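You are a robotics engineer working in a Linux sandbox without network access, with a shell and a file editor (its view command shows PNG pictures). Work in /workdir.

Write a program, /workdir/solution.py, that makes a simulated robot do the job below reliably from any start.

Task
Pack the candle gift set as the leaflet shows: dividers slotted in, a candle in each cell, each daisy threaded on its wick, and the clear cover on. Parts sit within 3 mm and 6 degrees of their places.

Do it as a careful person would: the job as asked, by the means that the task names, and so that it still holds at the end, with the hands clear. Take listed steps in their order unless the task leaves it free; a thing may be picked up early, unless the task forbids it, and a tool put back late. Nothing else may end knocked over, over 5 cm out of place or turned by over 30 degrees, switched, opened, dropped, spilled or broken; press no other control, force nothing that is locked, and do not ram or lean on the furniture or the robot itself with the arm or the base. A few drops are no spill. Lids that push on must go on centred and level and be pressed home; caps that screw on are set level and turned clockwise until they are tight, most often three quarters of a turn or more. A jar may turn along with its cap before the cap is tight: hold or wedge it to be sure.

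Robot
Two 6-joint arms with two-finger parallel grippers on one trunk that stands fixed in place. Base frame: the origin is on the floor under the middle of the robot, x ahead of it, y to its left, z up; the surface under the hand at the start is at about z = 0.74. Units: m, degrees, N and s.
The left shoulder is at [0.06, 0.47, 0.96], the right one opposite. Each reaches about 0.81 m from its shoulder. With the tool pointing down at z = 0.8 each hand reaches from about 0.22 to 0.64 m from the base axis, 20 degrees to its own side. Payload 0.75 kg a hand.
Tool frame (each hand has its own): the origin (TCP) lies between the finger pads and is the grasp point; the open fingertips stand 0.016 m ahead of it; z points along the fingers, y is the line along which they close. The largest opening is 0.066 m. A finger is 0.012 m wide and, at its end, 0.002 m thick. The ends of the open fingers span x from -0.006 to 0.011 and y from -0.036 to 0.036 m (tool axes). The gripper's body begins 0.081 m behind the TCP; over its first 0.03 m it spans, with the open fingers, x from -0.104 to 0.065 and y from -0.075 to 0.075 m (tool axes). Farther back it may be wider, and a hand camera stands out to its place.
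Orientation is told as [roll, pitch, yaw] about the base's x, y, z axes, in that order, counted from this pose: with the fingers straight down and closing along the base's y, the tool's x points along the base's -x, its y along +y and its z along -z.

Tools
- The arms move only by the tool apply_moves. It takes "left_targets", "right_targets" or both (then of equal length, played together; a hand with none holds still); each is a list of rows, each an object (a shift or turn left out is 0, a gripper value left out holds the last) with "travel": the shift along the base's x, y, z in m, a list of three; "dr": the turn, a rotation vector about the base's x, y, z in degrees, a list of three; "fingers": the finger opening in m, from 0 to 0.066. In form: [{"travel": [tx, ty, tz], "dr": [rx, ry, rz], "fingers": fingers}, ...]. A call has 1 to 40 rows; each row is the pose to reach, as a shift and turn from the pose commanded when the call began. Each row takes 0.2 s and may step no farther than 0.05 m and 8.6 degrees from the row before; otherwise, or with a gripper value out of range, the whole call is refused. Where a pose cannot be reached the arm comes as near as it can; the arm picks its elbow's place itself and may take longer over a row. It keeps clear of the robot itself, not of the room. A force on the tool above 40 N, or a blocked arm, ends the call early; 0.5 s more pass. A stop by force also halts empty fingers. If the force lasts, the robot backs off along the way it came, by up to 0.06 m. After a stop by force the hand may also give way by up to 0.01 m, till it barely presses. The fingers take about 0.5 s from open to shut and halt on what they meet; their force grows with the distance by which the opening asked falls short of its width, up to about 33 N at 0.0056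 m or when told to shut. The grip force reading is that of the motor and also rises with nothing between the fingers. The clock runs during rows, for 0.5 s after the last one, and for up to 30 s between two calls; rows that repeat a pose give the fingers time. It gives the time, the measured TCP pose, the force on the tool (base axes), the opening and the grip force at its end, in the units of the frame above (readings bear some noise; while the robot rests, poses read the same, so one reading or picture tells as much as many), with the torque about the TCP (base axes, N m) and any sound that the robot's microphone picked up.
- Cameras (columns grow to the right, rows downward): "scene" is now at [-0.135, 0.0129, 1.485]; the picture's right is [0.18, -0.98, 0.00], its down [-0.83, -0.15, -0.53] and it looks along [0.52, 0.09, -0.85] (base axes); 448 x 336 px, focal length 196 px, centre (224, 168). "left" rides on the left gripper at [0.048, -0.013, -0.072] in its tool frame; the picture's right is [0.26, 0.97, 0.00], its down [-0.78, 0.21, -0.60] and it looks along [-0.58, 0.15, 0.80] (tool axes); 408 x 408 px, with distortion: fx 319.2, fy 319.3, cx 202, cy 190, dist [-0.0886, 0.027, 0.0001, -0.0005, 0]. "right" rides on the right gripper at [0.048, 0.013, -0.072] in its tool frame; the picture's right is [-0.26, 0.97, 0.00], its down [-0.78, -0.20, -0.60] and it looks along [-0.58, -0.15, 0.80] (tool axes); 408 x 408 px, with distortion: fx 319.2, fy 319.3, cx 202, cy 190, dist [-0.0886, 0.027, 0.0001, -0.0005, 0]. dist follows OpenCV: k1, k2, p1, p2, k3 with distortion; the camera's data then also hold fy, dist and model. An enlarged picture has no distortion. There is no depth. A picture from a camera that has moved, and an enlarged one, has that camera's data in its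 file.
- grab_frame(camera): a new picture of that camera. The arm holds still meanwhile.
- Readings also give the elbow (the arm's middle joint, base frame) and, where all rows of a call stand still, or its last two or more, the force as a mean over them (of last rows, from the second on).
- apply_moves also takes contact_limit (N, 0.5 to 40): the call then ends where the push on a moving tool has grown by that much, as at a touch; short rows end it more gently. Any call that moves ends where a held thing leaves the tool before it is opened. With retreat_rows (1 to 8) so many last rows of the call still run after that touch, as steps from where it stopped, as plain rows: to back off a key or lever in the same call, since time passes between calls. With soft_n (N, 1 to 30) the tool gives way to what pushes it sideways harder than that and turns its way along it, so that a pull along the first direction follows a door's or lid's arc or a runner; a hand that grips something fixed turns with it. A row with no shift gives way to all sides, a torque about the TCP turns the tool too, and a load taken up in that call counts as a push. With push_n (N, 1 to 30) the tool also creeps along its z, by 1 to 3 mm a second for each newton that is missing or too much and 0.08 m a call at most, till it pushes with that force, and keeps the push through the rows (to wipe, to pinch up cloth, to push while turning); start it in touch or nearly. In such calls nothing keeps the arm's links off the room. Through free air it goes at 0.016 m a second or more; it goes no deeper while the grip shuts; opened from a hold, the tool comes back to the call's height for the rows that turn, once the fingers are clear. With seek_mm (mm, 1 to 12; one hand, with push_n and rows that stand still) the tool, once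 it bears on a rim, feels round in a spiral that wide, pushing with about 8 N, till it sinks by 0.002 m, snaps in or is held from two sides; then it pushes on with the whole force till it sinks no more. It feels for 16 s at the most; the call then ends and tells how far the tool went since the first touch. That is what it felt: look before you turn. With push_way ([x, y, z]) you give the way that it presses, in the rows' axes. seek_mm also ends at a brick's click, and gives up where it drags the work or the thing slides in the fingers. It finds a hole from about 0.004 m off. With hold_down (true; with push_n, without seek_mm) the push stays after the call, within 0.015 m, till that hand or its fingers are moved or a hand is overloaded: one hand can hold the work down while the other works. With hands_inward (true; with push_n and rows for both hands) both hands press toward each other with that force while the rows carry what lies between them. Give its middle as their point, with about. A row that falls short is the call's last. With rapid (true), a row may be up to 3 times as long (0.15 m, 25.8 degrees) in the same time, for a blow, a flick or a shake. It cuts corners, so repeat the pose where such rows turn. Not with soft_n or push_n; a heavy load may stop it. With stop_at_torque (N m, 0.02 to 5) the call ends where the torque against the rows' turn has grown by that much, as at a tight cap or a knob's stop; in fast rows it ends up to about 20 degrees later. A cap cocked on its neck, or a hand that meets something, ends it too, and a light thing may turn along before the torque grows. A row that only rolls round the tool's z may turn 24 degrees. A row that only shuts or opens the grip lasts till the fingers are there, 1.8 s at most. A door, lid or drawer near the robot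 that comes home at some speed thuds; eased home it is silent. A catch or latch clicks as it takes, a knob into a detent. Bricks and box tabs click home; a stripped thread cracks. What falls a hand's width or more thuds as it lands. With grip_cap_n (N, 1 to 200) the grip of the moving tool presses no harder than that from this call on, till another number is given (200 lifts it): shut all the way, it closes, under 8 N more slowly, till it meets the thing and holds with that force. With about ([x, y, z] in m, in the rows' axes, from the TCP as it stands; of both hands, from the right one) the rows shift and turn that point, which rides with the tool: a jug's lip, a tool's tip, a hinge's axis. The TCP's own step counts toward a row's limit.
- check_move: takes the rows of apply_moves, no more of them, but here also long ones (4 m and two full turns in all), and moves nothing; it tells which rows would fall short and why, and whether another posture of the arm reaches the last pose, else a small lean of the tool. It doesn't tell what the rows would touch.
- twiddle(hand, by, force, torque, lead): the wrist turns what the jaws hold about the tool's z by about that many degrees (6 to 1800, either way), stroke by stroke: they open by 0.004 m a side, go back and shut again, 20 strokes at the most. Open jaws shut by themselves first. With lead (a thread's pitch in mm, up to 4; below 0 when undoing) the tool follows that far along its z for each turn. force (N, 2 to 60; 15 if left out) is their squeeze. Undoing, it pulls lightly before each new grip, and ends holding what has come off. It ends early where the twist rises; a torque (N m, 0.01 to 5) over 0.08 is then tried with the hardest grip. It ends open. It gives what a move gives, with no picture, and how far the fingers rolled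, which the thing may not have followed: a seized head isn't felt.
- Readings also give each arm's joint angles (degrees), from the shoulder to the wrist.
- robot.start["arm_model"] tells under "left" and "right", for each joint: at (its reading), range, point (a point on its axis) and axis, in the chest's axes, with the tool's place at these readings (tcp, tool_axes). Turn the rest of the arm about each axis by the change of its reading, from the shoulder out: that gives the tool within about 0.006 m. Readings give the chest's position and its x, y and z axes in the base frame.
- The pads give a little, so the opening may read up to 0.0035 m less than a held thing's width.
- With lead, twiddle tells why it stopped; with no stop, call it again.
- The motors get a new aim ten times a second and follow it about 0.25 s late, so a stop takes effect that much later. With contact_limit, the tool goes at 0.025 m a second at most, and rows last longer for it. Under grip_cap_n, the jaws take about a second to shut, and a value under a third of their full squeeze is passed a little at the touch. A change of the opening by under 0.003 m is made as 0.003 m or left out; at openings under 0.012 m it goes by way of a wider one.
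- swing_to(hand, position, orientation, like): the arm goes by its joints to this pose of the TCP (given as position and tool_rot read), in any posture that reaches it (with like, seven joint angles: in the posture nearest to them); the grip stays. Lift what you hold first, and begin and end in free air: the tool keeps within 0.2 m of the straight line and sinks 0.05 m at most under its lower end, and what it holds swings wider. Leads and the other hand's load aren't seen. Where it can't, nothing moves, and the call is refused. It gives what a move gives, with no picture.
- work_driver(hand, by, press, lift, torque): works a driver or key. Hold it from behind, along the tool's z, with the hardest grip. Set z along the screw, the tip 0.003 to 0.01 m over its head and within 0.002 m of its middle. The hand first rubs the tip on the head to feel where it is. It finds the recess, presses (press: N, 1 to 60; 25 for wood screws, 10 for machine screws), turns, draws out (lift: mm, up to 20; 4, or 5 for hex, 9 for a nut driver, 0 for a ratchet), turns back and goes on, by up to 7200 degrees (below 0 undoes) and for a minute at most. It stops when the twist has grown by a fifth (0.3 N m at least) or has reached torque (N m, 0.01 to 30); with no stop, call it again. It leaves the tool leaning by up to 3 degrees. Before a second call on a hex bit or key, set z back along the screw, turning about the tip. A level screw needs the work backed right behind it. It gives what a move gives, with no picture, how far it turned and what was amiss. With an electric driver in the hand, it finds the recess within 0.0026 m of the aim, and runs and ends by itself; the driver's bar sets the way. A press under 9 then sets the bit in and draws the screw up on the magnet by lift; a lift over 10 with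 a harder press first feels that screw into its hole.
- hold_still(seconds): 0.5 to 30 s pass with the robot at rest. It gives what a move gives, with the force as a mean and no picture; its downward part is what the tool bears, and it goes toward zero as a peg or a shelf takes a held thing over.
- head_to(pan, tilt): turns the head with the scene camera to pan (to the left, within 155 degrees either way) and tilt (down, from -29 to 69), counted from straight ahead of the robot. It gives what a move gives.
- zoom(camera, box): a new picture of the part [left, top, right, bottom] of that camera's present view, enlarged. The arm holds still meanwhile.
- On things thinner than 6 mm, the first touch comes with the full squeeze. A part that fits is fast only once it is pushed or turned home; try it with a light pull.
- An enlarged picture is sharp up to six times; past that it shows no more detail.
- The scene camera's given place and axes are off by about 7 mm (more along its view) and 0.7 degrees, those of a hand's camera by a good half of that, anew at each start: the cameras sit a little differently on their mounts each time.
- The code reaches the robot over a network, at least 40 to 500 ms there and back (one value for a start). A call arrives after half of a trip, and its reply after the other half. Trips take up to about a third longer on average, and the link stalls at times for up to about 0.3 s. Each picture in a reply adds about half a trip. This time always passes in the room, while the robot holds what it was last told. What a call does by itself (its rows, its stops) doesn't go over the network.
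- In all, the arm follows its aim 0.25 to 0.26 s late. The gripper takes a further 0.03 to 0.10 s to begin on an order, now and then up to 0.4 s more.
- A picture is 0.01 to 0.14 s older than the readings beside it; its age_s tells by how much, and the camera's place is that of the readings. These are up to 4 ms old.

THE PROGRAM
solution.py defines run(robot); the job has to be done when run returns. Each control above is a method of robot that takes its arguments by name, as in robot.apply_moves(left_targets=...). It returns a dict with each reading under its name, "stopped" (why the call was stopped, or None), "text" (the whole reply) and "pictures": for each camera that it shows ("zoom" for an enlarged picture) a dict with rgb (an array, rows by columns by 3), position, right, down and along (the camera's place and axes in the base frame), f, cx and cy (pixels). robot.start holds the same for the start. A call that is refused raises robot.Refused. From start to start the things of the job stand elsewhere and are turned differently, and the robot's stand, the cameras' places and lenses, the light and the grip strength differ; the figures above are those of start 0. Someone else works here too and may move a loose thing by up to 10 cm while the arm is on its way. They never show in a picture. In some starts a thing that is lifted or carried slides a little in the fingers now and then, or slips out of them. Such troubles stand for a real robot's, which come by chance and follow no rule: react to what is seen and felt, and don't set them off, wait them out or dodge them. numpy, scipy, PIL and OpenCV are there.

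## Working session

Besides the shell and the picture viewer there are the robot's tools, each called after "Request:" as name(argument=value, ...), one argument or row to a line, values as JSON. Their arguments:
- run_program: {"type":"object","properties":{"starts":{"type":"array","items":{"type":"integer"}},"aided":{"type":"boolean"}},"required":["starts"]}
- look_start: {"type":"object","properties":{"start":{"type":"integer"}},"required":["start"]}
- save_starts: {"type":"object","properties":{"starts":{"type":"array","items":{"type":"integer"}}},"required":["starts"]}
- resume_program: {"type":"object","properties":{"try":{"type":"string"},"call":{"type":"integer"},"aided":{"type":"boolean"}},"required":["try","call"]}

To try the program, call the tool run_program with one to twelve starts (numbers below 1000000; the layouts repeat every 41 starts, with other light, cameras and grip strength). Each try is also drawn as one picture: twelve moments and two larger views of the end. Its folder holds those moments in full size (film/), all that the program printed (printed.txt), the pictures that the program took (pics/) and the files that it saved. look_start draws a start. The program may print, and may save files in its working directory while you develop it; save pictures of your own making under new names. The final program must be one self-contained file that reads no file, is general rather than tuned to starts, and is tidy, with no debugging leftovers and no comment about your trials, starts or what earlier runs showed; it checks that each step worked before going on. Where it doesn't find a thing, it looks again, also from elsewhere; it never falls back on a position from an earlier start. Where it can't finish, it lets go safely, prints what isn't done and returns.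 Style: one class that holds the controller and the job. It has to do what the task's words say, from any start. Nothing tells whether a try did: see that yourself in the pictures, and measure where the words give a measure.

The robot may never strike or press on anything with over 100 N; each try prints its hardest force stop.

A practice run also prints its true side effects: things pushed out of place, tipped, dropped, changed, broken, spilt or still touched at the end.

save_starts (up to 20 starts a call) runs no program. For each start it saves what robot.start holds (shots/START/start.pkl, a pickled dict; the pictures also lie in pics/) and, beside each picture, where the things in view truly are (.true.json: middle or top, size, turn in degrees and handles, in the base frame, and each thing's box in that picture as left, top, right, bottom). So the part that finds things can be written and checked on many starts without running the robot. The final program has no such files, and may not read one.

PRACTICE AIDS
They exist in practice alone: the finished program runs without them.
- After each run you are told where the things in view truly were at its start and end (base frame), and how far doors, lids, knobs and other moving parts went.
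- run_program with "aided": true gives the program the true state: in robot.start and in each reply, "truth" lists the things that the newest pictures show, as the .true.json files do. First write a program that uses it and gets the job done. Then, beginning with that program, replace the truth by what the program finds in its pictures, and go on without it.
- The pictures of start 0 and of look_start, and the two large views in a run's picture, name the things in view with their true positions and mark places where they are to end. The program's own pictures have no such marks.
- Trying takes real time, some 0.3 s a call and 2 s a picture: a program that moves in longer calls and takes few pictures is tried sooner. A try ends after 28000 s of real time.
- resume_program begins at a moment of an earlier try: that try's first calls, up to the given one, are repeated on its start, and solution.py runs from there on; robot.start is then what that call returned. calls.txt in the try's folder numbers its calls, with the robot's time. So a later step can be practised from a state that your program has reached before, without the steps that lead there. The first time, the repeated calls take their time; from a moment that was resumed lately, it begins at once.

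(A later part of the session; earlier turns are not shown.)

```bash
cd /workdir; cat src/e_motion.py; cat src/d_room.py
```

```text
# ---------------------------------------------------------------------------- the job

class CandlePacker:
    """Controls the two arms and the cameras, and packs the set with them."""

    def __init__(self, robot):
        self.robot = robot
        self.left, self.right = self.arms = [make_arm(robot.start, hand) for hand in ("left", "right")]
        for arm in self.arms:
            self.read(arm, robot.start)
        self.head, self.head_error, self.corrections = None, np.eye(4), {}
        self.board = self.tray = None
        self.things, self.goals, self.moves = [], list_goals(), 0

    # ------------------------------------------------------------------------ moving

    def read(self, arm, reply):
        arm.joints = np.array(reply[arm.hand + "_joint angles"])[JOINTS]
        arm.opening = reply[arm.hand + "_opening"]
        self.note(arm, read_pose(reply, arm.hand))

    def note(self, arm, reading):
        joints = inverse(arm, reading, arm.joints)
        arm.joints = arm.joints if joints is None else joints
        arm.tool = true_tool(arm, arm.joints)
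        if arm.held:
            arm.held.pose = arm.tool @ arm.held.in_hand

    def send(self, arm, commands, fingers=None, **options):
        """Play commanded poses, and tell whether the arm got through them."""
        poses = [arm.command]
        for command in commands:
            step = step_between(poses[-1], command)
            parts = int(max(norm(step[:3]) / 0.048, norm(step[3:]) / 8.3)) + 1
            poses += [stepped(poses[-1], step * (k + 1) / parts) for k in range(parts)]
        grip = {} if fingers is None else {"fingers": float(fingers)}
        for first in range(1, len(poses), 40):
            part = np.array(poses[first:first + 40])
            turns = Rotation.from_matrix(part[:, :3, :3] @ arm.command[:3, :3].T).as_rotvec(degrees=True)
            rows = [dict(travel=shift.tolist(), dr=spin.tolist(), **grip)
                    for shift, spin in zip(part[:, :3, 3] - arm.command[:3, 3], turns)]
            reply = self.robot.apply_moves(**{arm.hand + "_targets": rows}, **options)
            self.read(arm, reply)
            arm.command = part[-1]
            if reply["stopped"] or "out of reach" in reply["text"]:
                self.swing(arm, forward(arm, arm.joints + motor_lead(arm, arm.joints, 0))[0])
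                return False
        return True

    def swing(self, arm, command):
        """Go to a pose by the joints. This makes the commanded pose known, as it isn't after a move cut short."""
        angles = Rotation.from_matrix(command[:3, :3] @ DOWN).as_euler("xyz", degrees=True)
        arm.command = command
        for _ in range(3):
            reply = self.robot.swing_to(hand=arm.hand, position=command[:3, 3].tolist(), orientation=angles.tolist(),
                                        like=np.insert(arm.joints, 2, 0).tolist())
            self.read(arm, reply)
            if not reply["stopped"]:
                return

    def follow(self, arm, legs, pace=0.045, fingers=None):
        """Run through lists of postures, easing into each one's end and leading the soft joints."""
        commands = []
        for leg in legs:
            tools = [forward(arm, joints)[0] for joints in leg]
            steps = np.array([step_between(a, b) for a, b in zip(tools, tools[1:])])
            effort = np.r_[0, np.cumsum(np.maximum(norm(steps[:, :3], axis=1) / pace, norm(steps[:, 3:], axis=1) / 8))]
            speeds = np.r_[0.35, np.ones(max(int(effort[-1]), 1)), 0.5, 0.15]
            share = np.r_[0, np.cumsum(speeds)] / speeds.sum()
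            postures = np.stack([np.interp(share * effort[-1], effort, column) for column in leg.T], 1)
            ways = np.tanh(np.diff(postures, axis=0) / np.diff(share)[:, None] / 0.08)
            commands += [forward(arm, q + motor_lead(arm, q, way))[0] for q, way in zip(postures[1:], ways)]
        return self.send(arm, commands, fingers)

    def straight(self, arm, tool, pace=0.02, fingers=None):
        leg = line(arm, arm.joints, tool)
        return leg is not None and self.follow(arm, [leg], pace, fingers)

    def approach(self, arm, tool, point, tolerance):
        """Come down to a pose so that a point of the tool arrives within a tolerance of its place.

        The joints stick in small moves, so a miss is mended by a new run-up that is aimed off by part of it.
        """
        out = unit((tool[:3, 3] - arm.shoulder) * (1, 1, 0))
        across, aim, miss = np.cross(UP, out), shifted(tool, 0.0006 * (out + UP)), np.ones(3)
        for lap in range(8):
            if lap and abs(miss @ across) < tolerance:
                goal, run_up = shifted(aim, (arm.tool - aim)[:3, 3] @ across * across), 0.016 * UP
            else:
                goal, run_up = aim, 0.016 * UP + 0.003 * across
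            high = line(arm, arm.joints, shifted(goal, run_up))
            low = None if high is None else line(arm, high[-1], goal)
            if low is None or not self.follow(arm, [high, low], 0.02):
                return False
            miss = carry(tool, point) - carry(arm.tool, point)
            self.trace("miss", np.array([out, across, UP]) @ miss, tool[:3, :3] @ step_between(tool, arm.tool)[3:])
            if max(abs(miss @ out), abs(miss @ across)) < tolerance * (1 + 0.1 * lap):
                return True
            aim = shifted(aim, miss / (1.5 + lap))
        return False

    def sink(self, arm, depth, pace=0.006):
        """Go on straight down from an approach, with the first joint's motor left slack."""
        wrists = [carry(tool, (0, 0, -WRIST)) - arm.shoulder for tool in (arm.command, forward(arm, arm.joints)[0])]
        across = unit(np.cross(UP, wrists[1]))
        start = shifted(arm.command, -(wrists[0] @ across) * across)
        return self.send(arm, [shifted(start, -fall * UP) for fall in np.linspace(0, depth, int(depth / pace) + 2)[1:]])

    def grip(self, arm, opening, **options):
        self.send(arm, [arm.command] * 2, opening, **options)

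    def rest_pose(self, arm):
        """Out of the way, with the hand's camera looking across the board."""
        return pose((0.33, arm.shoulder[1], 1.1), turn((0, 0, -74 * np.sign(arm.shoulder[1]))) @ DOWN)

    def other(self, arm):
        return self.right if arm is self.left else self.left

    def obstacles(self, *spared):
        loose = [thing for thing in self.things if not among(thing, spared)]
        return np.vstack([carry(self.board, STAND_POINTS), carry(self.board, LEAFLET), carry(self.tray, TRAY_POINTS)]
                         + [carry(thing.pose, KINDS[thing.kind].cloud) for thing in loose])

    def travel(self, arm, tool, fingers=None):
        """Go to a pose through free air, passing as high as the things on the way demand."""
        points, opening = self.obstacles(arm.held), max(arm.opening, fingers or 0)
        goal, routes = joints_for(arm, tool), []
        for height in np.arange(min(arm.tool[2, 3], tool[2, 3]), 1.12, 0.02) if goal is not None else ():
            rise, fall = (line(arm, joints, raised(arm, end, height)) for joints, end in ((arm.joints, arm.tool), (goal, tool)))
            if rise is None or fall is None:
                continue
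            cross = np.linspace(rise[-1], fall[-1], int(np.abs(rise[-1] - fall[-1]).max() / 2) + 2)
            room = min(clearance(true_tool(arm, joints), opening, points, arm.held) for joints in cross)
            routes.append((room, [leg for leg in (rise, cross, fall[::-1]) if np.ptp(leg, axis=0).max() > 0.5]))
            if room > 0.018 or np.ptp(cross, axis=0).max() < 1:
                break
        if not routes:
            return False
        return self.follow(arm, max(routes, key=lambda route: route[0])[1] or [np.array([arm.joints, goal])], fingers=fingers)

    def park(self, arm):
        for _ in range(2):
            if norm((arm.tool - self.rest_pose(arm))[:3, 3]) > 0.05:
                self.travel(arm, self.rest_pose(arm), None if arm.held else WIDE)
                self.swing(arm, arm.command)

    # ------------------------------------------------------------------------ looking

    def picture(self, camera, view, middle, radius):
        """The camera's whole picture, or the part of its view within a radius of a point."""
        size = np.array(view.free.shape[::-1], float)
        scale = np.clip(2 * radius / pixel_size(view, middle) / size[0], 1 / 6, 1) if radius else 1
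        if scale > 0.85:
            return self.robot.grab_frame(camera=camera)["pictures"][camera]
        corner = np.clip(project(view, middle) - scale * size / 2, 0, (1 - scale) * size)
        return self.robot.zoom(camera=camera, box=np.r_[corner, corner + scale * size].tolist())["pictures"]["zoom"]

    def look(self, arm, middle=None, radius=None):
        arm.lens.pose = arm.tool @ arm.mount
        picture = self.picture(arm.hand, arm.lens, middle, radius)
        self.note(arm, camera_pose(picture) @ inv(arm.stated_mount))
        view = make_view(picture, arm.tool @ arm.mount)
        hide_fingers(view, arm.tool, arm.opening)
        return view

    def overlook(self, middle=None, radius=None):
        picture = self.picture("scene", self.head, middle, radius)
        return make_view(picture, self.head_error @ camera_pose(picture))

    def aim(self, arm, middle, axes, distance, room=0.02):
        """A pose with these axes from which the hand's camera sees a point, farther off if need be."""
        points, inward = self.obstacles(arm.held), unit((arm.shoulder - middle) * (1, 1, 0))
        for back, aside in sorted(product(np.arange(0, 0.16, 0.02), repeat=2), key=lambda more: more[0] + 1.5 * more[1]):
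            camera = middle - (distance + back) * axes @ unit(np.array([-0.5, 0, 0.87])) + aside * inward
            tool = pose(camera - axes @ arm.mount[:3, 3], axes)
            if (aside < 0.4 * (distance + back) and norm(wrist_of(arm, tool)[0]) < REACH
                    and clearance(tool, WIDE, points) > room and workable(arm, joints_for(arm, tool))):
                return tool
        return None

    # ------------------------------------------------------------------------ getting ready

    def find_board(self):
        """Find the board with the tray and the dividers on it, and correct the head camera's pose by it."""
        self.robot.head_to(pan=6, tilt=48)
        picture = self.robot.grab_frame(camera="scene")["pictures"]["scene"]
        self.head = make_view(picture, camera_pose(picture))
        middle, shifts = level(0.48, 0.12, BOARD), lattice(spaced(0.15, 0.005), spaced(0.35, 0.005), 0)
        model, spread = box_model(tray_boxes() + board_boxes(range(4)), TABLE_TOP), np.array([0.012] * 3 + [0.8, 0.8, 1.5])
        scores = sweep(self.overlook(middle[:3, 3], 0.6), model, middle, shifts, 0.004, 500)
        for _ in range(4):
            place = shifted(middle, shifts[scores.argmax()])
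            scores[norm(shifts - shifts[scores.argmax()], axis=1) < 0.03] = -1
            views = [self.overlook(carry(place, (-0.06, 0, 0)), radius) for radius in (0.45, 0.23)]
            found = fit(views, model, hunt(views[:1], model, place, spread, (0.012, 0.006, 0.003, 0.002)), spread,
                        (0.006, 0.004, 0.003, 0.002), place)
            self.trace("board", views[0], model, place, found)
            if found.share > 0.5:
                self.board = self.tray = level(*found.pose[:2, 3], BOARD)
                self.head_error = self.board @ inv(found.pose)
                self.head.pose = self.head_error @ self.head.pose
                return
        raise RuntimeError("the work board was not found")

    def learn_camera(self, arm):
        """Find how the hand's camera sits, by the fingers that it sees."""
        view, model = self.look(arm), finger_model(arm.opening)
        view.pose, view.free = arm.stated_mount, np.ones_like(view.free)
        spread = np.array([0.003] * 3 + [0.4] * 3)
        found = fit([view], model, hunt([view], model, np.eye(4), spread, (0.003, 0.0015, 0.0007)), spread,
                    (0.0015, 0.0007, 0.0005), np.eye(4), grain=0)
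        if found.share > 0.6:
            arm.mount = inv(found.pose) @ arm.stated_mount
        return found.share > 0.6

    def learn_arm(self, arm):
        """Look at the board from many sides and find how the arm differs from its readings."""
        model, sightings = box_model(tray_boxes() + board_boxes(range(4)), TABLE_TOP), []
        toward = np.sign(arm.shoulder[1])
        for x, y, swing, lean, roll, distance in STUDIES:
            middle = carry(self.board, (x, y if toward > 0 else -0.13 - 0.5 * y, 0))
            tool = self.aim(arm, middle, leaning(heading(middle - arm.shoulder) + swing * toward, lean, roll * toward), distance, 0.045)
            if tool is None or not self.travel(arm, tool):
                continue
            if not sightings:
                self.learn_camera(arm)
            view = self.look(arm)
            spread = seen_slopes(arm, arm.joints, self.board)[1] @ arm.spread
            spread = np.linalg.cholesky(spread @ spread.T + np.diag(np.square([0.001] * 3 + [0.25] * 3)))
            found = fit([view], model, hunt([view], model, self.board, spread, (0.008, 0.004, 0.002, 0.001, 0.0007)),
                        spread, (0.003, 0.0015, 0.001), self.board)
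            if found.share > 0.45:
                sightings.append(Bag(joints=arm.joints, seen=inv(view.pose) @ found.pose, sharpness=found.sharpness))
                calibrate(arm, sightings, self.board)
                arm.tool = true_tool(arm, arm.joints)
            self.trace("study", arm, view, model, found, sightings)
        if len(sightings) < 4:
            raise RuntimeError(f"the {arm.hand} hand's camera could not find the board")


# ---------------------------------------------------------------------------- room to move

def spaced(half, gap):
    return np.linspace(-half, half, int(2 * half / gap) + 2)


def frame_points(half_x, half_y, heights, gap):
    return np.vstack([lattice((-half_x, half_x), spaced(half_y, gap), heights),
                      lattice(spaced(half_x, gap), (-half_y, half_y), heights)])


def grasps(points, leans, bearing=90):
    """Poses, in a thing's frame, of a tool that has its fingertips at one of some points."""
    return [pose(point - leaning(bearing, lean) @ (0.002 + 0.006 * np.sin(np.radians(lean)), 0, TIP), leaning(bearing, lean))
            for point, lean in product(np.array(points, float), leans)]


ROUND = np.arange(0, 360, 30)
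LEANS = (0, 8, 15, 22, 28, 35, -10, -20)
# For each kind of thing: points on its surface; the middle and radius of what is looked at; its grasps and the
# turns that leave it the same; the opening to come with, those that hold it, the one that frees it, and the force;
# the heights above its place at which it is looked at, lined up and let go, and how much higher it may stand then;
# the tolerance of the lining up, and how near to its place it has to be seen in the end.
KINDS = {
    "long divider": Bag(
        cloud=lattice((-0.0015, 0.0015), spaced(0.123, 0.008), (0, CARD)), middle=CARD / 2 * UP, radius=None,
        grasps=grasps([(0, 0.022, 0.022)], LEANS), spins=(0, 180),
        opening=0.02, widths=(0.0007, 0.005), loose=0.012, force=200,
        hover=0.04, gate=0.027, release=0.011, proud=0.0045, tolerance=0.0005, within=0.0025),
    "short divider": Bag(
        cloud=lattice((-0.0015, 0.0015), spaced(0.061, 0.008), (0, CARD)), middle=CARD / 2 * UP, radius=None,
        grasps=grasps([(0, -0.03, 0.022), (0, 0.024, 0.022)], LEANS), spins=(0, 180),
        opening=0.02, widths=(0.0007, 0.005), loose=0.012, force=200,
        hover=0.05, gate=0.037, release=0.014, proud=0.0045, tolerance=0.0005, within=0.0025),
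    "candle": Bag(
        cloud=np.vstack([circle(0.013, 0, ROUND[::2]), circle(0.0195, 0.021, ROUND), circle(0.021, 0.04, ROUND),
                         circle(0.0227, 0.055, ROUND), WICK * UP]), middle=0.045 * UP, radius=0.04,
        grasps=grasps([0.038 * UP], LEANS + (45, 60, 75, 90, 110)), spins=range(0, 360, 15),
        opening=0.06, widths=(0.034, 0.048), loose=0.055, force=200,
        hover=0.045, gate=0.003, release=0.003, proud=0.0045, tolerance=0.0006, within=0.0015),
    "daisy": Bag(
        cloud=np.vstack([circle(0.013, 0, ROUND), circle(0.0135, 0.007, ROUND), 0.009 * UP]), middle=0.008 * UP,
        radius=0.022, grasps=grasps([0.001 * UP], LEANS + (-30,)), spins=range(0, 360, 15),
        opening=0.038, widths=(0.02, 0.031), loose=0.032, force=15,
        hover=0.04, gate=0.025, release=0.008, proud=0.0032, tolerance=0.0005, within=0.0025),
    "cover": Bag(
        cloud=np.vstack([frame_points(0.069, 0.131, (0, 0.04, LID), 0.015), lattice(0, spaced(0.038, 0.015), 0.101),
                         lattice(spaced(0.05, 0.025), spaced(0.11, 0.025), LID)]), middle=LID * UP, radius=None,
        grasps=grasps([0.085 * UP], LEANS), spins=(0, 180),
        opening=0.05, widths=(0.014, 0.026), loose=0.032, force=200,
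        hover=0.085, gate=0.028, release=-0.003, proud=0.0045, tolerance=0.001, within=0.0022),
}
TRAY_POINTS = frame_points(0.0645, 0.1265, WALL, 0.008)
STAND_POINTS = np.vstack([lattice((low[0], high[0]), (low[1], high[1]), high[2]) for low, high, _ in stand_boxes()])
LEAFLET = carry(pose((0.125, 0, TABLE - BOARD), turn((0, 29, 0))), lattice(0, spaced(0.28, 0.025), 0.15 + spaced(0.15, 0.025)))


def lying(bearing, tilt=80, spin=0):
    """The pose of a candle that has fallen toward a compass bearing, with its middle over the origin."""
    axes = turn((0, 0, bearing)) @ turn((0, tilt, 0)) @ turn((0, 0, spin))
    return pose(0.0123 * np.sin(np.radians(tilt)) * UP - 0.035 * axes[:, 2] * (1, 1, 0), axes)


# What the table is searched for, in this order: a kind of thing, the colours to try, the poses in which it may
# rest, the step of the search, the match that earns a closer look, and the share of its edges that has to agree.
SEARCHES = [
    ("cover", ["ribbon"], [level(0, 0, 0, yaw) for yaw in range(0, 180, 10)], 0.008, 0.3, 0.4),
    ("candle", ["ivory", "lilac"], [level(0, 0, 0, yaw) for yaw in (0, 30)], 0.0025, 0.18, 0.6),
    ("daisy", ["pink", "orange"], [level(0, 0, 0)], 0.002, 0.3, 0.6),
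    ("candle", ["ivory"], [lying(bearing, 80, 3 * bearing) for bearing in range(0, 360, 10)]
     + [lying(bearing, tilt, 3 * bearing) for bearing in range(-40, 50, 10) for tilt in (45, 62)], 0.0025, 0.3, 0.5),
]


def among(thing, things):
    return any(thing is other for other in things)


def matching(place, thing):
    """A place, turned to lie nearest to a thing in a way that leaves the thing the same."""
    spins = KINDS[thing.kind].spins
    if len(spins) > 2:
        return untwisted(place, thing.pose)
    return max((twisted(place, spin) for spin in spins), key=lambda each: each[:3, 0] @ thing.pose[:3, 0])


def clearance(tool, opening, points, load=None, graze=0.0):
    """The least room round the gripper and the thing that it carries; the fingertips may go `graze` lower."""
    tips = carry(tool, lattice((-0.003, 0.007), (-opening / 2, opening / 2), TIP))
    lowest = min(tips[:, 2].min() + graze, carry(tool, HULL)[:, 2].min())
    gaps = [gripper_gap(carry(inv(tool), points), opening).min(), lowest - BOARD]
    if load:
        cloud, place = KINDS[load.kind].cloud, tool @ load.in_hand
        local = carry(inv(place), points)
        outside = np.maximum(np.maximum(cloud.min(0) - local, local - cloud.max(0)), 0)
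        gaps += [norm(outside, axis=1).min(), carry(place, cloud)[:, 2].min() - BOARD]
    return min(gaps)


def raised(arm, tool, height):
    """The tool lifted to a height, and drawn toward the shoulder as far as its reach demands."""
    tool = shifted(tool, max(height - tool[2, 3], 0) * UP)
    wrist = wrist_of(arm, tool)[0]
    excess = norm(wrist[:2]) - np.sqrt((REACH - 0.006) ** 2 - wrist[2] ** 2)
    return shifted(tool, -max(excess, 0) * unit(wrist * (1, 1, 0)))


def best_pose(arm, tools, opening, points, rise, strict=True):
    """Of some tool poses, the one with most room and the easiest posture from which the arm can also rise.

    A strict choice leaves something to spare, as a thing never sits in the fingers quite as planned.
    """
    rated, (spare, least) = [], (0.008, 0.0) if strict else (0.001, -0.003)
    for tool in tools:
        wrist, roll = wrist_of(arm, shifted(tool, rise * UP))
        if norm(wrist) < REACH - spare:
            aside = abs(unit(np.cross(UP, wrist)) @ tool[:3, 2])
            room = min(clearance(tool, opening, points, graze=0.02), 0.008)
            failures = sum(norm((tool - failure) * (1, 1, 1, 15)) < 0.5 for failure in arm.failures)
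            rated.append(Bag(tool=tool, room=room, merit=room - 1.5e-5 * abs(roll) - 0.004 * aside - 0.002 * failures))
    for option in sorted(rated, key=lambda option: -option.merit):
        if option.room > least and all(workable(arm, joints_for(arm, shifted(option.tool, up * UP))) for up in (0, rise)):
            return option
    return None


MOVES, TRIES = 90, 8    # the most moves of things in all, and the most failures on the way to one place

# The leaflet: the cells from the far right to the near left, with each one's candle and daisy.
CELLS = [(1, -3, "lilac", None), (-1, -3, "ivory", "orange"), (1, -1, "ivory", "pink"), (-1, -1, "ivory", "teal"),
         (1, 1, "ivory", "teal"), (-1, 1, "ivory", "pink"), (1, 3, "ivory", "orange"), (-1, 3, "lilac", None)]


def list_goals():
    """What is to go where in the tray, in the leaflet's order."""
    def goal(kind, colour, place, base=None):
        return Bag(kind=kind, colour=colour, place=place, base=base, thing=None, tries=0)

    dividers = [goal("short divider" if k else "long divider", "card", slot) for k, slot in enumerate(SLOTS)]
    candles = [goal("candle", wax, level(x * PITCH / 2, y * PITCH / 2, FLOOR)) for x, y, wax, _ in CELLS]
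    daisies = [goal("daisy", cell[3], shifted(base.place, WAX * UP), base) for cell, base in zip(CELLS, candles) if cell[3]]
    return dividers + candles + daisies + [goal("cover", "ribbon", level(0, 0, FLOOR))]
```

```bash
cd /workdir; cat src/f_find.py; cat dev/base.py; cat dev/full.py dev/t42.py; cat lg.py score.py
```

```text
    # ------------------------------------------------------------------------ finding things

    def ground(self, points):
        """The height of the tray's floor, the board or the table; it slopes where a thing rests on the board's edge."""
        beyond = np.maximum(np.abs(carry(inv(self.board), points)[..., :2] + (0.06, 0)) - (0.159, 0.399), 0)
        within = (np.abs(carry(inv(self.tray), points)[..., :2]) < (PITCH, 2 * PITCH)).all(-1)
        return np.interp(norm(beyond, axis=-1), (0, 0.0125), (BOARD, TABLE)) + FLOOR * within

    def slope(self, point):
        rise = np.subtract(*(self.ground(point + way * np.eye(3)) for way in (0.001, -0.001))) / 0.002
        return turn(np.degrees(np.arctan(np.cross(rise, UP))))

    def place_of(self, goal):
        return stepped(goal.base.thing.pose, (0, 0, WAX, 0, 0, 0)) if goal.base else self.tray @ goal.place

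    def packed(self, thing):
        return among(thing, [goal.thing for goal in self.goals])

    def near(self, place, kind, reach):
        """The things of a kind whose middles lie within reach of where one at this place would have it."""
        return [thing for thing in self.things
                if thing.kind == kind and norm(carry(thing.pose - place, KINDS[kind].middle)) < reach]

    def lacking(self, kind, colour=None):
        """How many things of a kind, or of a kind and colour, are not accounted for."""
        wanted, known = ([each for each in group if each.kind == kind and colour in (None, each.colour)]
                         for group in (self.goals, self.things))
        return len(wanted) - len(known)

    def masked(self, view):
        """The view without what the things hide; slotted dividers count as tray, and the cover is clear."""
        view = copied(view)
        for thing in self.things:
            if not (thing.colour == "card" and self.packed(thing)):
                for solid in ribbon_prisms() if thing.kind == "cover" else [KINDS[thing.kind].cloud]:
                    hide_points(view, carry(thing.pose, solid.reshape(-1, 3)))
        return view

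    def bared(self, views, thing):
        """Views of a candle without the daisies, of which a threaded one moves along with it."""
        views = [copied(view) for view in views]
        for view, daisy in product(views, self.things):
            if (thing.kind, daisy.kind) == ("candle", "daisy"):
                threaded = self.packed(daisy) and norm((daisy.pose - thing.pose)[:2, 3]) < 0.02
                hide_points(view, carry(shifted(thing.pose, WAX * UP) if threaded else daisy.pose, KINDS["daisy"].cloud))
        return views

    def model(self, thing, packed=False):
        return screened(model_of(thing.kind, thing.colour, packed), fitted_tray(self.slots()), self.tray)

    def locate(self, views, thing, doubt, least=0.45, shown=0.2):
        """Find a resting thing within about `doubt` of where it was thought to be.

        A share `least` of its edges that nothing hides has to agree, and a share `shown` of all.
        """
        kind, model = KINDS[thing.kind], self.model(thing, self.ground(thing.pose[:3, 3]) > BOARD)
        middle, tilt = carry(thing.pose, kind.middle), 0.2
        if thing.kind == "cover":
            tilt = 2.5
        elif tilt_of(thing.pose) > 3 or np.ptp(self.ground(middle + circle(0.005, 0, ROUND))) > 0:
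            tilt = 1500 * doubt
        spread = leeway(thing.pose, kind.middle, (doubt, doubt, doubt * 0.8 if tilt > 1 else 0.0008),
                        (tilt, tilt, 300 * doubt + tilt), 20 * (thing.kind == "candle"))
        views = self.bared(views, thing)
        found = find(views, model, thing.pose, spread, min(doubt, 0.004))
        for view in views: self.trace("locate", view, model, thing.pose, found, thing.kind, thing.colour, view is not views[0])
        if found.share < least or found.count <= shown * len(model(views[0], found.pose)[0]):
            return False
        thing.pose = found.pose
        return True

    def register(self, camera, view):
        """Set a resting camera's view right by the tray, or as it was last set if too little of the tray shows."""
        hide_arms(view)
        stated, known, best = view.pose, camera in self.corrections, 0.55
        start = self.tray @ self.corrections[camera] @ stated if known else stated
        for doubts in [(0.002,)] if known else [(0.003, 0.002), (0.006, 0.002), (0.01, 0.002)]:
            view.pose = start
            for doubt in doubts:
                found = find([self.masked(view)], self.tray_edges(), self.tray, doubt * np.repeat((1, 70), 3), doubt / 2 + 0.002)
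                view.pose = self.tray @ inv(found.pose) @ view.pose
            self.trace("watch", view, found.share, camera, doubts, step_between(start, view.pose))
            if found.share > best:
                best, self.corrections[camera] = found.share, inv(self.tray) @ view.pose @ inv(stated)
            if best > 0.75:
                break
        if camera not in self.corrections:
            return False
        view.pose, view.sure = self.tray @ self.corrections[camera] @ stated, best > 0.55
        return True

    def watch(self, arms, work):
        """Views of the tray and of some work over it, from the head and from resting hands."""
        middle = carry(self.tray, 0.04 * UP)
        views = {"scene": self.overlook(middle, 0.17)}
        views.update((arm.hand, self.look(arm, (middle + work[:3, 3]) / 2, 0.13)) for arm in arms)
        return [view for camera, view in views.items() if self.register(camera, view)]

    def locate_held(self, arm, views):
        """Find how the held thing sits in the fingers, even if it has slid in them."""
        thing = arm.held
        start, pivot, candle = thing.pose, carry(inv(thing.in_hand), (0.002, 0, 0.01)), thing.kind == "candle"
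        views, model, fits = self.bared(views, thing), self.model(thing), []
        for doubt, tilt in (0.0012, 0.5) if candle else (0.0015, 1.8), (0.005, 6):
            spread = leeway(start, pivot, (doubt, 0.0003, doubt), (200 * doubt, tilt, 200 * doubt), 10 * candle, arm.tool[:3, :3])
            fits.append(find(views, model, start, spread, 0.002 + 0.2 * doubt))
        found = fits[1] if fits[1].share > fits[0].share + 0.08 else fits[0]
        for view in views: self.trace("held" + "w" * (found is fits[1]), view, model, start, found, thing.kind, thing.colour, view is not views[0])
        if found.share > 0.4:
            thing.pose, thing.in_hand = found.pose, inv(arm.tool) @ found.pose
        return found.share > 0.4

    def slots(self):
        return tuple(k for k, goal in enumerate(self.goals[:4]) if goal.thing)

    def tray_edges(self):
        return tray_model(self.slots())

    def locate_tray(self, view, doubt=0.002):
        """Find the tray, and move what is packed along with it."""
        start = level(*self.tray[:2, 3], BOARD, heading(self.tray[:, 0]))
        pivot = np.clip(carry(inv(start), view.pose[:3, 3] + 0.12 * view.pose[:3, 2]), -0.1, 0.1) * (doubt < 0.01)
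        spread = leeway(start, pivot, (doubt, doubt, 0.0008), (0.2, 0.2, 300 * doubt))
        view = self.masked(view) if doubt < 0.01 else view
        found = find([view], self.tray_edges(), start, spread, max(doubt / 4, 0.003))
        self.trace("tray", view, self.tray_edges(), start, found)
        if found.share < 0.45 or found.count < 25:
            return False
        for thing in filter(self.packed, self.things):
            thing.pose = found.pose @ inv(self.tray) @ thing.pose
        self.tray = found.pose
        return True

    def sweep_table(self, views, kind, models, rests, step):
        """Spots on the table, the view that shows each one best, and how well a thing matches in each resting pose."""
        grid = lattice(np.arange(-0.28, 0.2, step), np.arange(-0.62, 0.62, step), 0)
        spots = carry(self.board, grid[(grid[:, 0] < 0.15) | (np.abs(grid[:, 1]) > 0.28)])
        spots[:, 2] = self.ground(spots)
        middles = spots + carry(rests[0], KINDS[kind].middle)[2] * UP
        owners = np.argmin([off_centre(view, middles) for view in views], axis=0)
        scores, fallen = np.zeros((len(rests), len(spots))), tilt_of(rests[0]) > 10
        for k, view in enumerate(map(self.masked, views)):
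            if fallen:
                hide_edges(view, box_model(board_boxes(()), TABLE_TOP), self.board)
                hide_edges(view, self.tray_edges(), self.tray)
            busy = cv2.GaussianBlur(norm(view.grain, axis=2) * view.free, (0, 0), 0.015 / pixel_size(view, self.board[:3, 3]))
            own = (owners == k) & (sample(busy, project(view, middles)) > (0.22 if fallen else 0.1))
            for model, (r, rest) in product(models, enumerate(rests)) if own.any() else ():
                centre = spots[own].mean(0)
                scores[r, own] = np.maximum(scores[r, own], sweep(view, model, shifted(rest, centre), spots[own] - centre, step / 2))
        return spots, owners, scores

    def search(self, views, kind, colours, rests, step, match, least):
        """Add the missing things of a kind that the views show in one of some resting poses."""
        spots, owners, scores = self.sweep_table(views, kind, [model_of(kind, colour) for colour in colours], rests, step)
        misses = 0
        while misses < 15 and scores.max() > match and self.lacking(kind):
            r, k = np.unravel_index(scores.argmax(), scores.shape)
            view, place = self.masked(views[owners[k]]), shifted(rests[r], spots[k])
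            thing = Bag(kind=kind, colour=colours[0], pose=place)
            if kind == "daisy":
                thing.pose, thing.colour = pose(spots[k], self.slope(spots[k])), colour_seen(view, kind, place)
            self.trace("try", kind, scores.max().round(2), grid_of(self.board, spots[k]), tilt_of(place))
            taken = self.locate([view], thing, step, least, 0.75 * least)
            if taken and kind != "cover":
                thing.colour = colour_seen(view, kind, thing.pose)
            if taken and self.lacking(kind, thing.colour):
                self.things.append(thing)
            alike = taken | (np.array(rests)[:, :3, 2] @ place[:3, 2] > 0.9)
            scores[np.ix_(alike, norm(spots - spots[k], axis=1) < (0.02 if taken else 3 * step))] = 0
            misses += not taken

    def search_all(self, views):
        views = [copied(view) for view in views]
        for view in views:
            hide_points(view, carry(self.board, LEAFLET[LEAFLET[:, 2] > 0.03]))
        for entry in SEARCHES:
            if self.lacking(entry[0]):
                self.search(views, *entry)

    def find_tray(self):
        """With the arms out of the way, find the tray from the head and set the resting cameras right by it."""
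        for arm in self.arms:
            self.park(arm)
        for _ in range(3):
            view = self.overlook(carry(self.tray, 0.03 * UP), 0.18)
            if self.locate_tray(view, 0.003):
                self.corrections = {}
                self.watch(self.arms, shifted(self.tray, 0.1 * UP))
                return view
            self.locate_tray(self.overlook(self.tray[:3, 3], 0.32), 0.05)
        raise RuntimeError("the tray was not found")

    def misplacement(self, thing, place, views):
        """How far from a place a thing is found to sit; infinite if it isn't seen there."""
        before, place = thing.pose, matching(place, thing)
        thing.pose = place
        if not self.locate(views, thing, 0.002):
            thing.pose = before
            return np.inf
        miss = (thing.pose - place)[:3, 3]
        return max(norm(miss[:2]), abs(miss[2]) - 0.001)

    def inspect(self, view):
        """The packed things that are still seen; a candle that seems to have shifted no longer counts as packed.

        A candle that carries a daisy is judged by the daisy, which shows much better. Nothing is judged under the cover.
        """
        kept, covered = [], self.near(self.tray, "cover", 0.1)
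        for goal in self.goals:
            if goal.thing:
                place = self.tray @ goal.place
                shows = goal.base or goal.kind == "candle" and not self.near(shifted(place, WAX * UP), "daisy", 0.02)
                miss = self.misplacement(goal.thing, place, [view]) if shows and not covered else 0
                if np.isfinite(miss):
                    kept += [goal.thing] + (self.near(self.tray @ goal.base.place, "candle", 0.015) if goal.base else [])
                if miss > 0.0028:
                    self.trace("inspect", goal.kind, goal.colour, round(miss * 1e3, 1))
                    undone = goal.base if goal.base and np.isfinite(miss) else goal
                    undone.thing, undone.tries = None, undone.tries + 1
        return [thing for thing in self.things if among(thing, kept)]

    def survey(self):
        """Check what is packed, and find the rest: where it was, anywhere on the table, or with the hands' cameras."""
        view = self.find_tray()
        known = self.things + [Bag(kind=goal.kind, colour="card", pose=self.board @ stand) for goal, stand in zip(self.goals, STANDS)]
        self.things = self.inspect(view)
        middles = carry(self.board, lattice((-0.14, 0.04), spaced(0.435, 0.3), 0.02))
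        for arm in (None, *self.arms):
            if len(self.things) == len(self.goals):
                break
            views = [self.look(arm, middle, 0.2) if arm else self.overlook(middle, 0.2) for middle in middles]
            for thing in sorted(known, key=lambda thing: thing.pose[0, 3]):
                if self.lacking(thing.kind, thing.colour) and not self.near(thing.pose, thing.kind, 0.01):
                    view = self.masked(min(views, key=lambda view: off_centre(view, thing.pose[:3, 3])))
                    self.things += [thing] * self.locate([view], thing, 0.002, 0.55, 0.3)
            self.search_all(views)
        self.trace("surveyed")
import pickle,time
LOG=open('log.txt','w')
def say(*a,**k): print(*a,file=LOG,flush=True)
np.set_printoptions(precision=2,suppress=True,linewidth=220)
MM=np.array([1e3,1e3,1e3,1,1,1])
STATE=None
class Spy:
    def __init__(s,robot):
        s.r=robot;s.start=robot.start;s.Refused=robot.Refused;s.calls=0;s.last=None;s.pic=None;s.truth=robot.start.get('truth');s.t=0
    def __getattr__(s,name):
        f=getattr(s.r,name)
        def call(**k):
            r=f(**k);s.calls+=1;s.last=r;s.t=r.get('time_s',s.t)
            if r.get('pictures'): s.pic=list(r['pictures'].values())[-1]
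            if r.get('truth'): s.truth=r['truth']
            if 'out of reach' in r.get('text',''): say('   SHORT call',s.calls,[l[:260] for l in r['text'].splitlines() if 'out of reach' in l])
            if r.get('stopped'): say('   STOP call',s.calls,r['stopped'],'|',[(k,v) for k,v in r.items() if 'opening' in k or 'sound' in k or 'grip' in k])
            return r
        return call
class Dev(CandlePacker):
    n=0;tag=''
    def __init__(s,robot):
        if STATE:
            import zlib,base64
            s.__dict__.update(pickle.loads(zlib.decompress(base64.b64decode(STATE))));s.robot=Spy(robot);s.robot.calls=s.__dict__.get('call',0)
        else: super().__init__(Spy(robot))
    def checkpoint(s):
        s.call=s.robot.calls
        for v in [s.head]+[a.lens for a in s.arms]: v.rgb=v.tone=v.slopes=v.grain=None;v.free=v.free.astype(np.uint8)
        pickle.dump({k:v for k,v in s.__dict__.items() if k!='robot'},open(f'state{s.call:04d}.pk','wb'))
    def keep(s,view,arm=None):
        d=dict(picture=s.robot.pic,pose=view.pose,free=view.free.astype(bool),truth=s.robot.truth,call=s.robot.calls,board=s.board,tray=s.tray,tag=s.tag)
        if arm: d.update(tool=arm.tool,joints=arm.joints,opening=arm.opening,mount=arm.mount,hand=arm.hand)
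        view.name=f'{s.n:03d}';pickle.dump(d,open(f'v{s.n:03d}_{arm.hand if arm else "scene"}{s.tag}.pkl','wb'));s.n+=1;return view
    def look(s,arm,*a,**k): return s.keep(super().look(arm,*a,**k),arm)
    def overlook(s,*a,**k): return s.keep(super().overlook(*a,**k))
    quiet=False
    def survey(s):
        s.quiet=True;t=time.process_time();super().survey();s.quiet=False;say('  survey cpu %.0f'%(time.process_time()-t))
    def trace(s,what,*a):
        if what=='try' and s.quiet: s.tried=a;return
        if what=='move': s.checkpoint();say('--- c%d t%.0f'%(s.robot.calls,s.robot.t))
        elif what=='surveyed':
            say(' surveyed t%.0f'%s.robot.t,*['%s.%s%s%s'%(t.kind[:2],t.colour[:2],tuple(grid_of(s.board,t.pose[:3,3])[:2].astype(int).tolist()),'T%d'%tilt_of(t.pose) if tilt_of(t.pose)>5 else '') for t in s.things if not s.packed(t)],'lack',s.lacking('candle'),s.lacking('daisy'),s.lacking('cover'))
        elif what=='watch':
            say('  watch',a[0].name,'%.2f'%a[1],a[2],a[3],a[4]*MM)
        elif what=='study':
            arm,view,model,found,sightings=a
            if VERBOSE>1: say(view.name,arm.hand,step_between(s.board,found.pose)*MM,'share %.2f'%found.share,found.count,np.array([x.strain for x in sightings]).round(),flush=True)
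        elif what=='miss': say('     miss',a[0]*1e3,a[1],flush=True)
        elif isinstance(a[0],Bag) and hasattr(a[0],'hand'):
            arm,tool=a;w=arm.hand+'_';l=s.robot.last
            say(f'  c{s.robot.calls} t{s.robot.t:.0f} {arm.hand} {what}',(arm.tool-tool)[:3,3]*1e3,tool[:3,:3]@step_between(tool,arm.tool)[3:],'lean %.0f'%(180-tilt_of(tool)),'open %.1f'%(arm.opening*1e3),l.get(w+'grip_force'),l.get(w+'wrist_force'),flush=True)
        elif isinstance(a[0],Bag) and hasattr(a[0],'rgb'):
            view,model,start,found=a[:4]
            if not (len(a)>6 and a[6]) and not (s.quiet and what=='locate'): say(f'  v{view.name} {what} %.2f'%found.share,found.count,(found.pose-start)[:3,3]*1e3,start[:3,:3]@step_between(start,found.pose)[3:],flush=True)
            s.m=getattr(s,'m',0)+1;pickle.dump(dict(what=what,view=view.name,start=start,found=found.pose,share=found.share,free=np.packbits(view.free>0.5),more=a[4:],tried=getattr(s,'tried',0)),open(f'g{s.m:03d}_v{view.name}_{what}.pkl','wb'));cv2.imwrite(f'f{s.m:03d}_v{view.name}_{what}.jpg',draw(view,model,found.pose),[cv2.IMWRITE_JPEG_QUALITY,92])
        else: say(' ',what,*a,flush=True)
VERBOSE=1
def draw(v,model,T):
    im=(v.rgb*(0.7+0.3*v.free[...,None])).astype(np.uint8)
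    p,px,n,ch=usable_edges(v,model,T)
    if len(p):
        off=edge_offsets(v,px,n,ch,max(2,0.0004/pixel_size(v,T[:3,3])))
        for a,o in zip(px,off): cv2.circle(im,(int(a[0]*16),int(a[1]*16)),12,(0,255,0) if abs(o)<max(.7,.00024/pixel_size(v,T[:3,3])) else (255,0,0),-1,cv2.LINE_AA,4)
    return np.ascontiguousarray((im[::-1,::-1] if len(im)==408 else im)[...,::-1])
KIND=lambda n:'candle' if 'candle' in n else 'daisy' if 'daisy' in n else 'cover' if 'cover' in n else n
def grid_of(board,p): return (carry(inv(board),p)*1e3).round()

def final_truth(s):
    if not s.robot.start.get('truth'): return
    T={};s.look(s.left);s.look(s.right)
    for y in (-.07,.07):
        s.overlook(carry(s.tray,(0,y,.04)),.09)
        for t in s.robot.truth or []: T[(t['name'],tuple(t['centre']))]=t
    pickle.dump(list(T.values()),open('final.pk','wb'))
def run(robot):
    s=Dev(robot);t=time.process_time()
    try: s.run()
    except Exception:
        import traceback;say(traceback.format_exc());print(traceback.format_exc()[-600:])
    say('END t%.0f'%s.robot.t);print('t%.0f cpu %.0f'%(s.robot.t,time.process_time()-t),'tries',[g.tries for g in s.goals]);final_truth(s)
class Dev2(Dev):
    force=False;spoil=False
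    def confirm(s,arm,goal,thing,slack=None):
        if slack is None and s.force and goal.kind=='candle': return False
        return super().confirm(arm,goal,thing,slack or 0)
    def line_up(s,arm,end,goal):
        KINDS['daisy'].proud=.0032
        if s.spoil and goal is s.goals[s.victim]:
            end=shifted(end,circle(.0035,0,s.rng.uniform(0,360)));ok=super().line_up(arm,end,goal)
            if ok: s.spoil=False;KINDS['daisy'].proud=.03;say('  SPOILED')
            return ok
        return super().line_up(arm,end,goal)
    def pack(s,kinds):
        if kinds[-1]!='daisy': return super().pack(kinds)
        s.spoil=False;s.victim=17-s.rng.integers(0,4)
        try: super().pack(kinds)
        except RuntimeError as e:
            say('  DAISY STAGE FAILED',e);print('daisy stage failed')
            if sum(not g.thing for g in s.goals)>2 or s.goals[s.victim].thing: raise
            s.goals[s.victim].kind='skip';return
        s.force=True;say('  FORCED')
        for k in s.rng.choice(6,2,False): s.goals[12+k].base.thing=None
        super().pack(kinds);s.force=False
def run(robot):
    s=Dev2(robot);t=time.process_time();s.rng=np.random.default_rng(int(abs(robot.start['left_position'][0])*1e4))
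    try: s.run()
    except Exception:
        import traceback;say(traceback.format_exc());print(traceback.format_exc()[-600:])
    say('END t%.0f'%s.robot.t);print('t%.0f cpu %.0f'%(s.robot.t,time.process_time()-t),'tries',[g.tries for g in s.goals]);final_truth(s)
import sys,re,glob
# lg.py RUN from_call [to_call] : the log without misses and survey tries
run=sorted(glob.glob(f'/workdir/runs/{sys.argv[1]}*'))[0];a=int(sys.argv[2]);b=int(sys.argv[3]) if len(sys.argv)>3 and sys.argv[3].isdigit() else 9999
brief='b' in sys.argv[3:];c=0;skip=False;lastscene=True
for l in open(run+'/log.txt'):
    m=re.match(r'--- c(\d+)',l)
    if m: c=int(m[1])
    if not a<=c<=b or (' miss ' in l and 'm' not in sys.argv[3:]): continue
    if l.startswith('  watch') and 'w' not in sys.argv[3:]: continue
    if l.startswith('  try'): skip=True;continue
    if skip and 'locate' in l: skip=False;continue
    if brief and not re.search('---|plan|FAILED|STOP|LOST|confirm|inspect|Stopped|Error',l): continue
    l=re.sub(r'\s+',' ',l.strip()).replace('[ ','[').replace(' ]',']')
    if 'STOP' in l: l=l.split(';')[0]
    print(l[:330],end=' ' if brief and not re.search('FAILED|confirm',l) else '\n')
import sys,glob,pickle,re,numpy as np
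for run in sorted(glob.glob('/workdir/runs/%s*'%sys.argv[1])):
    log=open(run+'/log.txt').read();o=[]
    try: T=pickle.load(open(run+'/final.pk','rb'))
    except Exception: T=[]
    ld=[t for t in T if t['name']=='long divider'];sd=[t for t in T if t['name']=='short divider']
    if len(sd)==3 and ld:
        c=np.mean([t['centre'] for t in sd+ld],0);P=np.array(sorted([t['centre'] for t in sd],key=lambda p:p[1]));a=np.arctan2(P[0,0]-P[2,0],P[2,1]-P[0,1])
        R=np.array([[np.cos(a),-np.sin(a)],[np.sin(a),np.cos(a)]])
        for kind,z in (('candle',.0175),('daisy',.0365)):
            e=[]
            for t in T:
                if kind in t['name']:
                    p=(np.array(t['centre'])-c)[:2]@R;q=np.array([np.sign(p[0])*.031,np.clip(np.round((p[1]-.031)/.062),-2,1)*.062+.031])
                    e.append('%.1f%s'%(1e3*np.linalg.norm(p-q),'!' if abs(t['centre'][2]-c[2]-z)>.002 or t['tilt']>3 else ''))
            o.append(kind+' '+' '.join(e))
        o+=['cover %s %s t%s'%(((np.array(t['centre'])-c)*1e3).round(1),round((t['yaw']-np.degrees(a)+45)%90-45,1),t['tilt']) for t in T if 'cover' in t['name']]
        o.append('div z%s'%[int(t['centre'][2]*1e3+.5)-771 for t in ld+sd])
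    print(run.split('/')[-1],re.findall(r'END t\d+',log),'STOP',log.count('STOP'),'LOST',log.count('LOST'),'FAILED',re.findall(r'FAILED (\w+)',log));print('    ',' | '.join(o))
```

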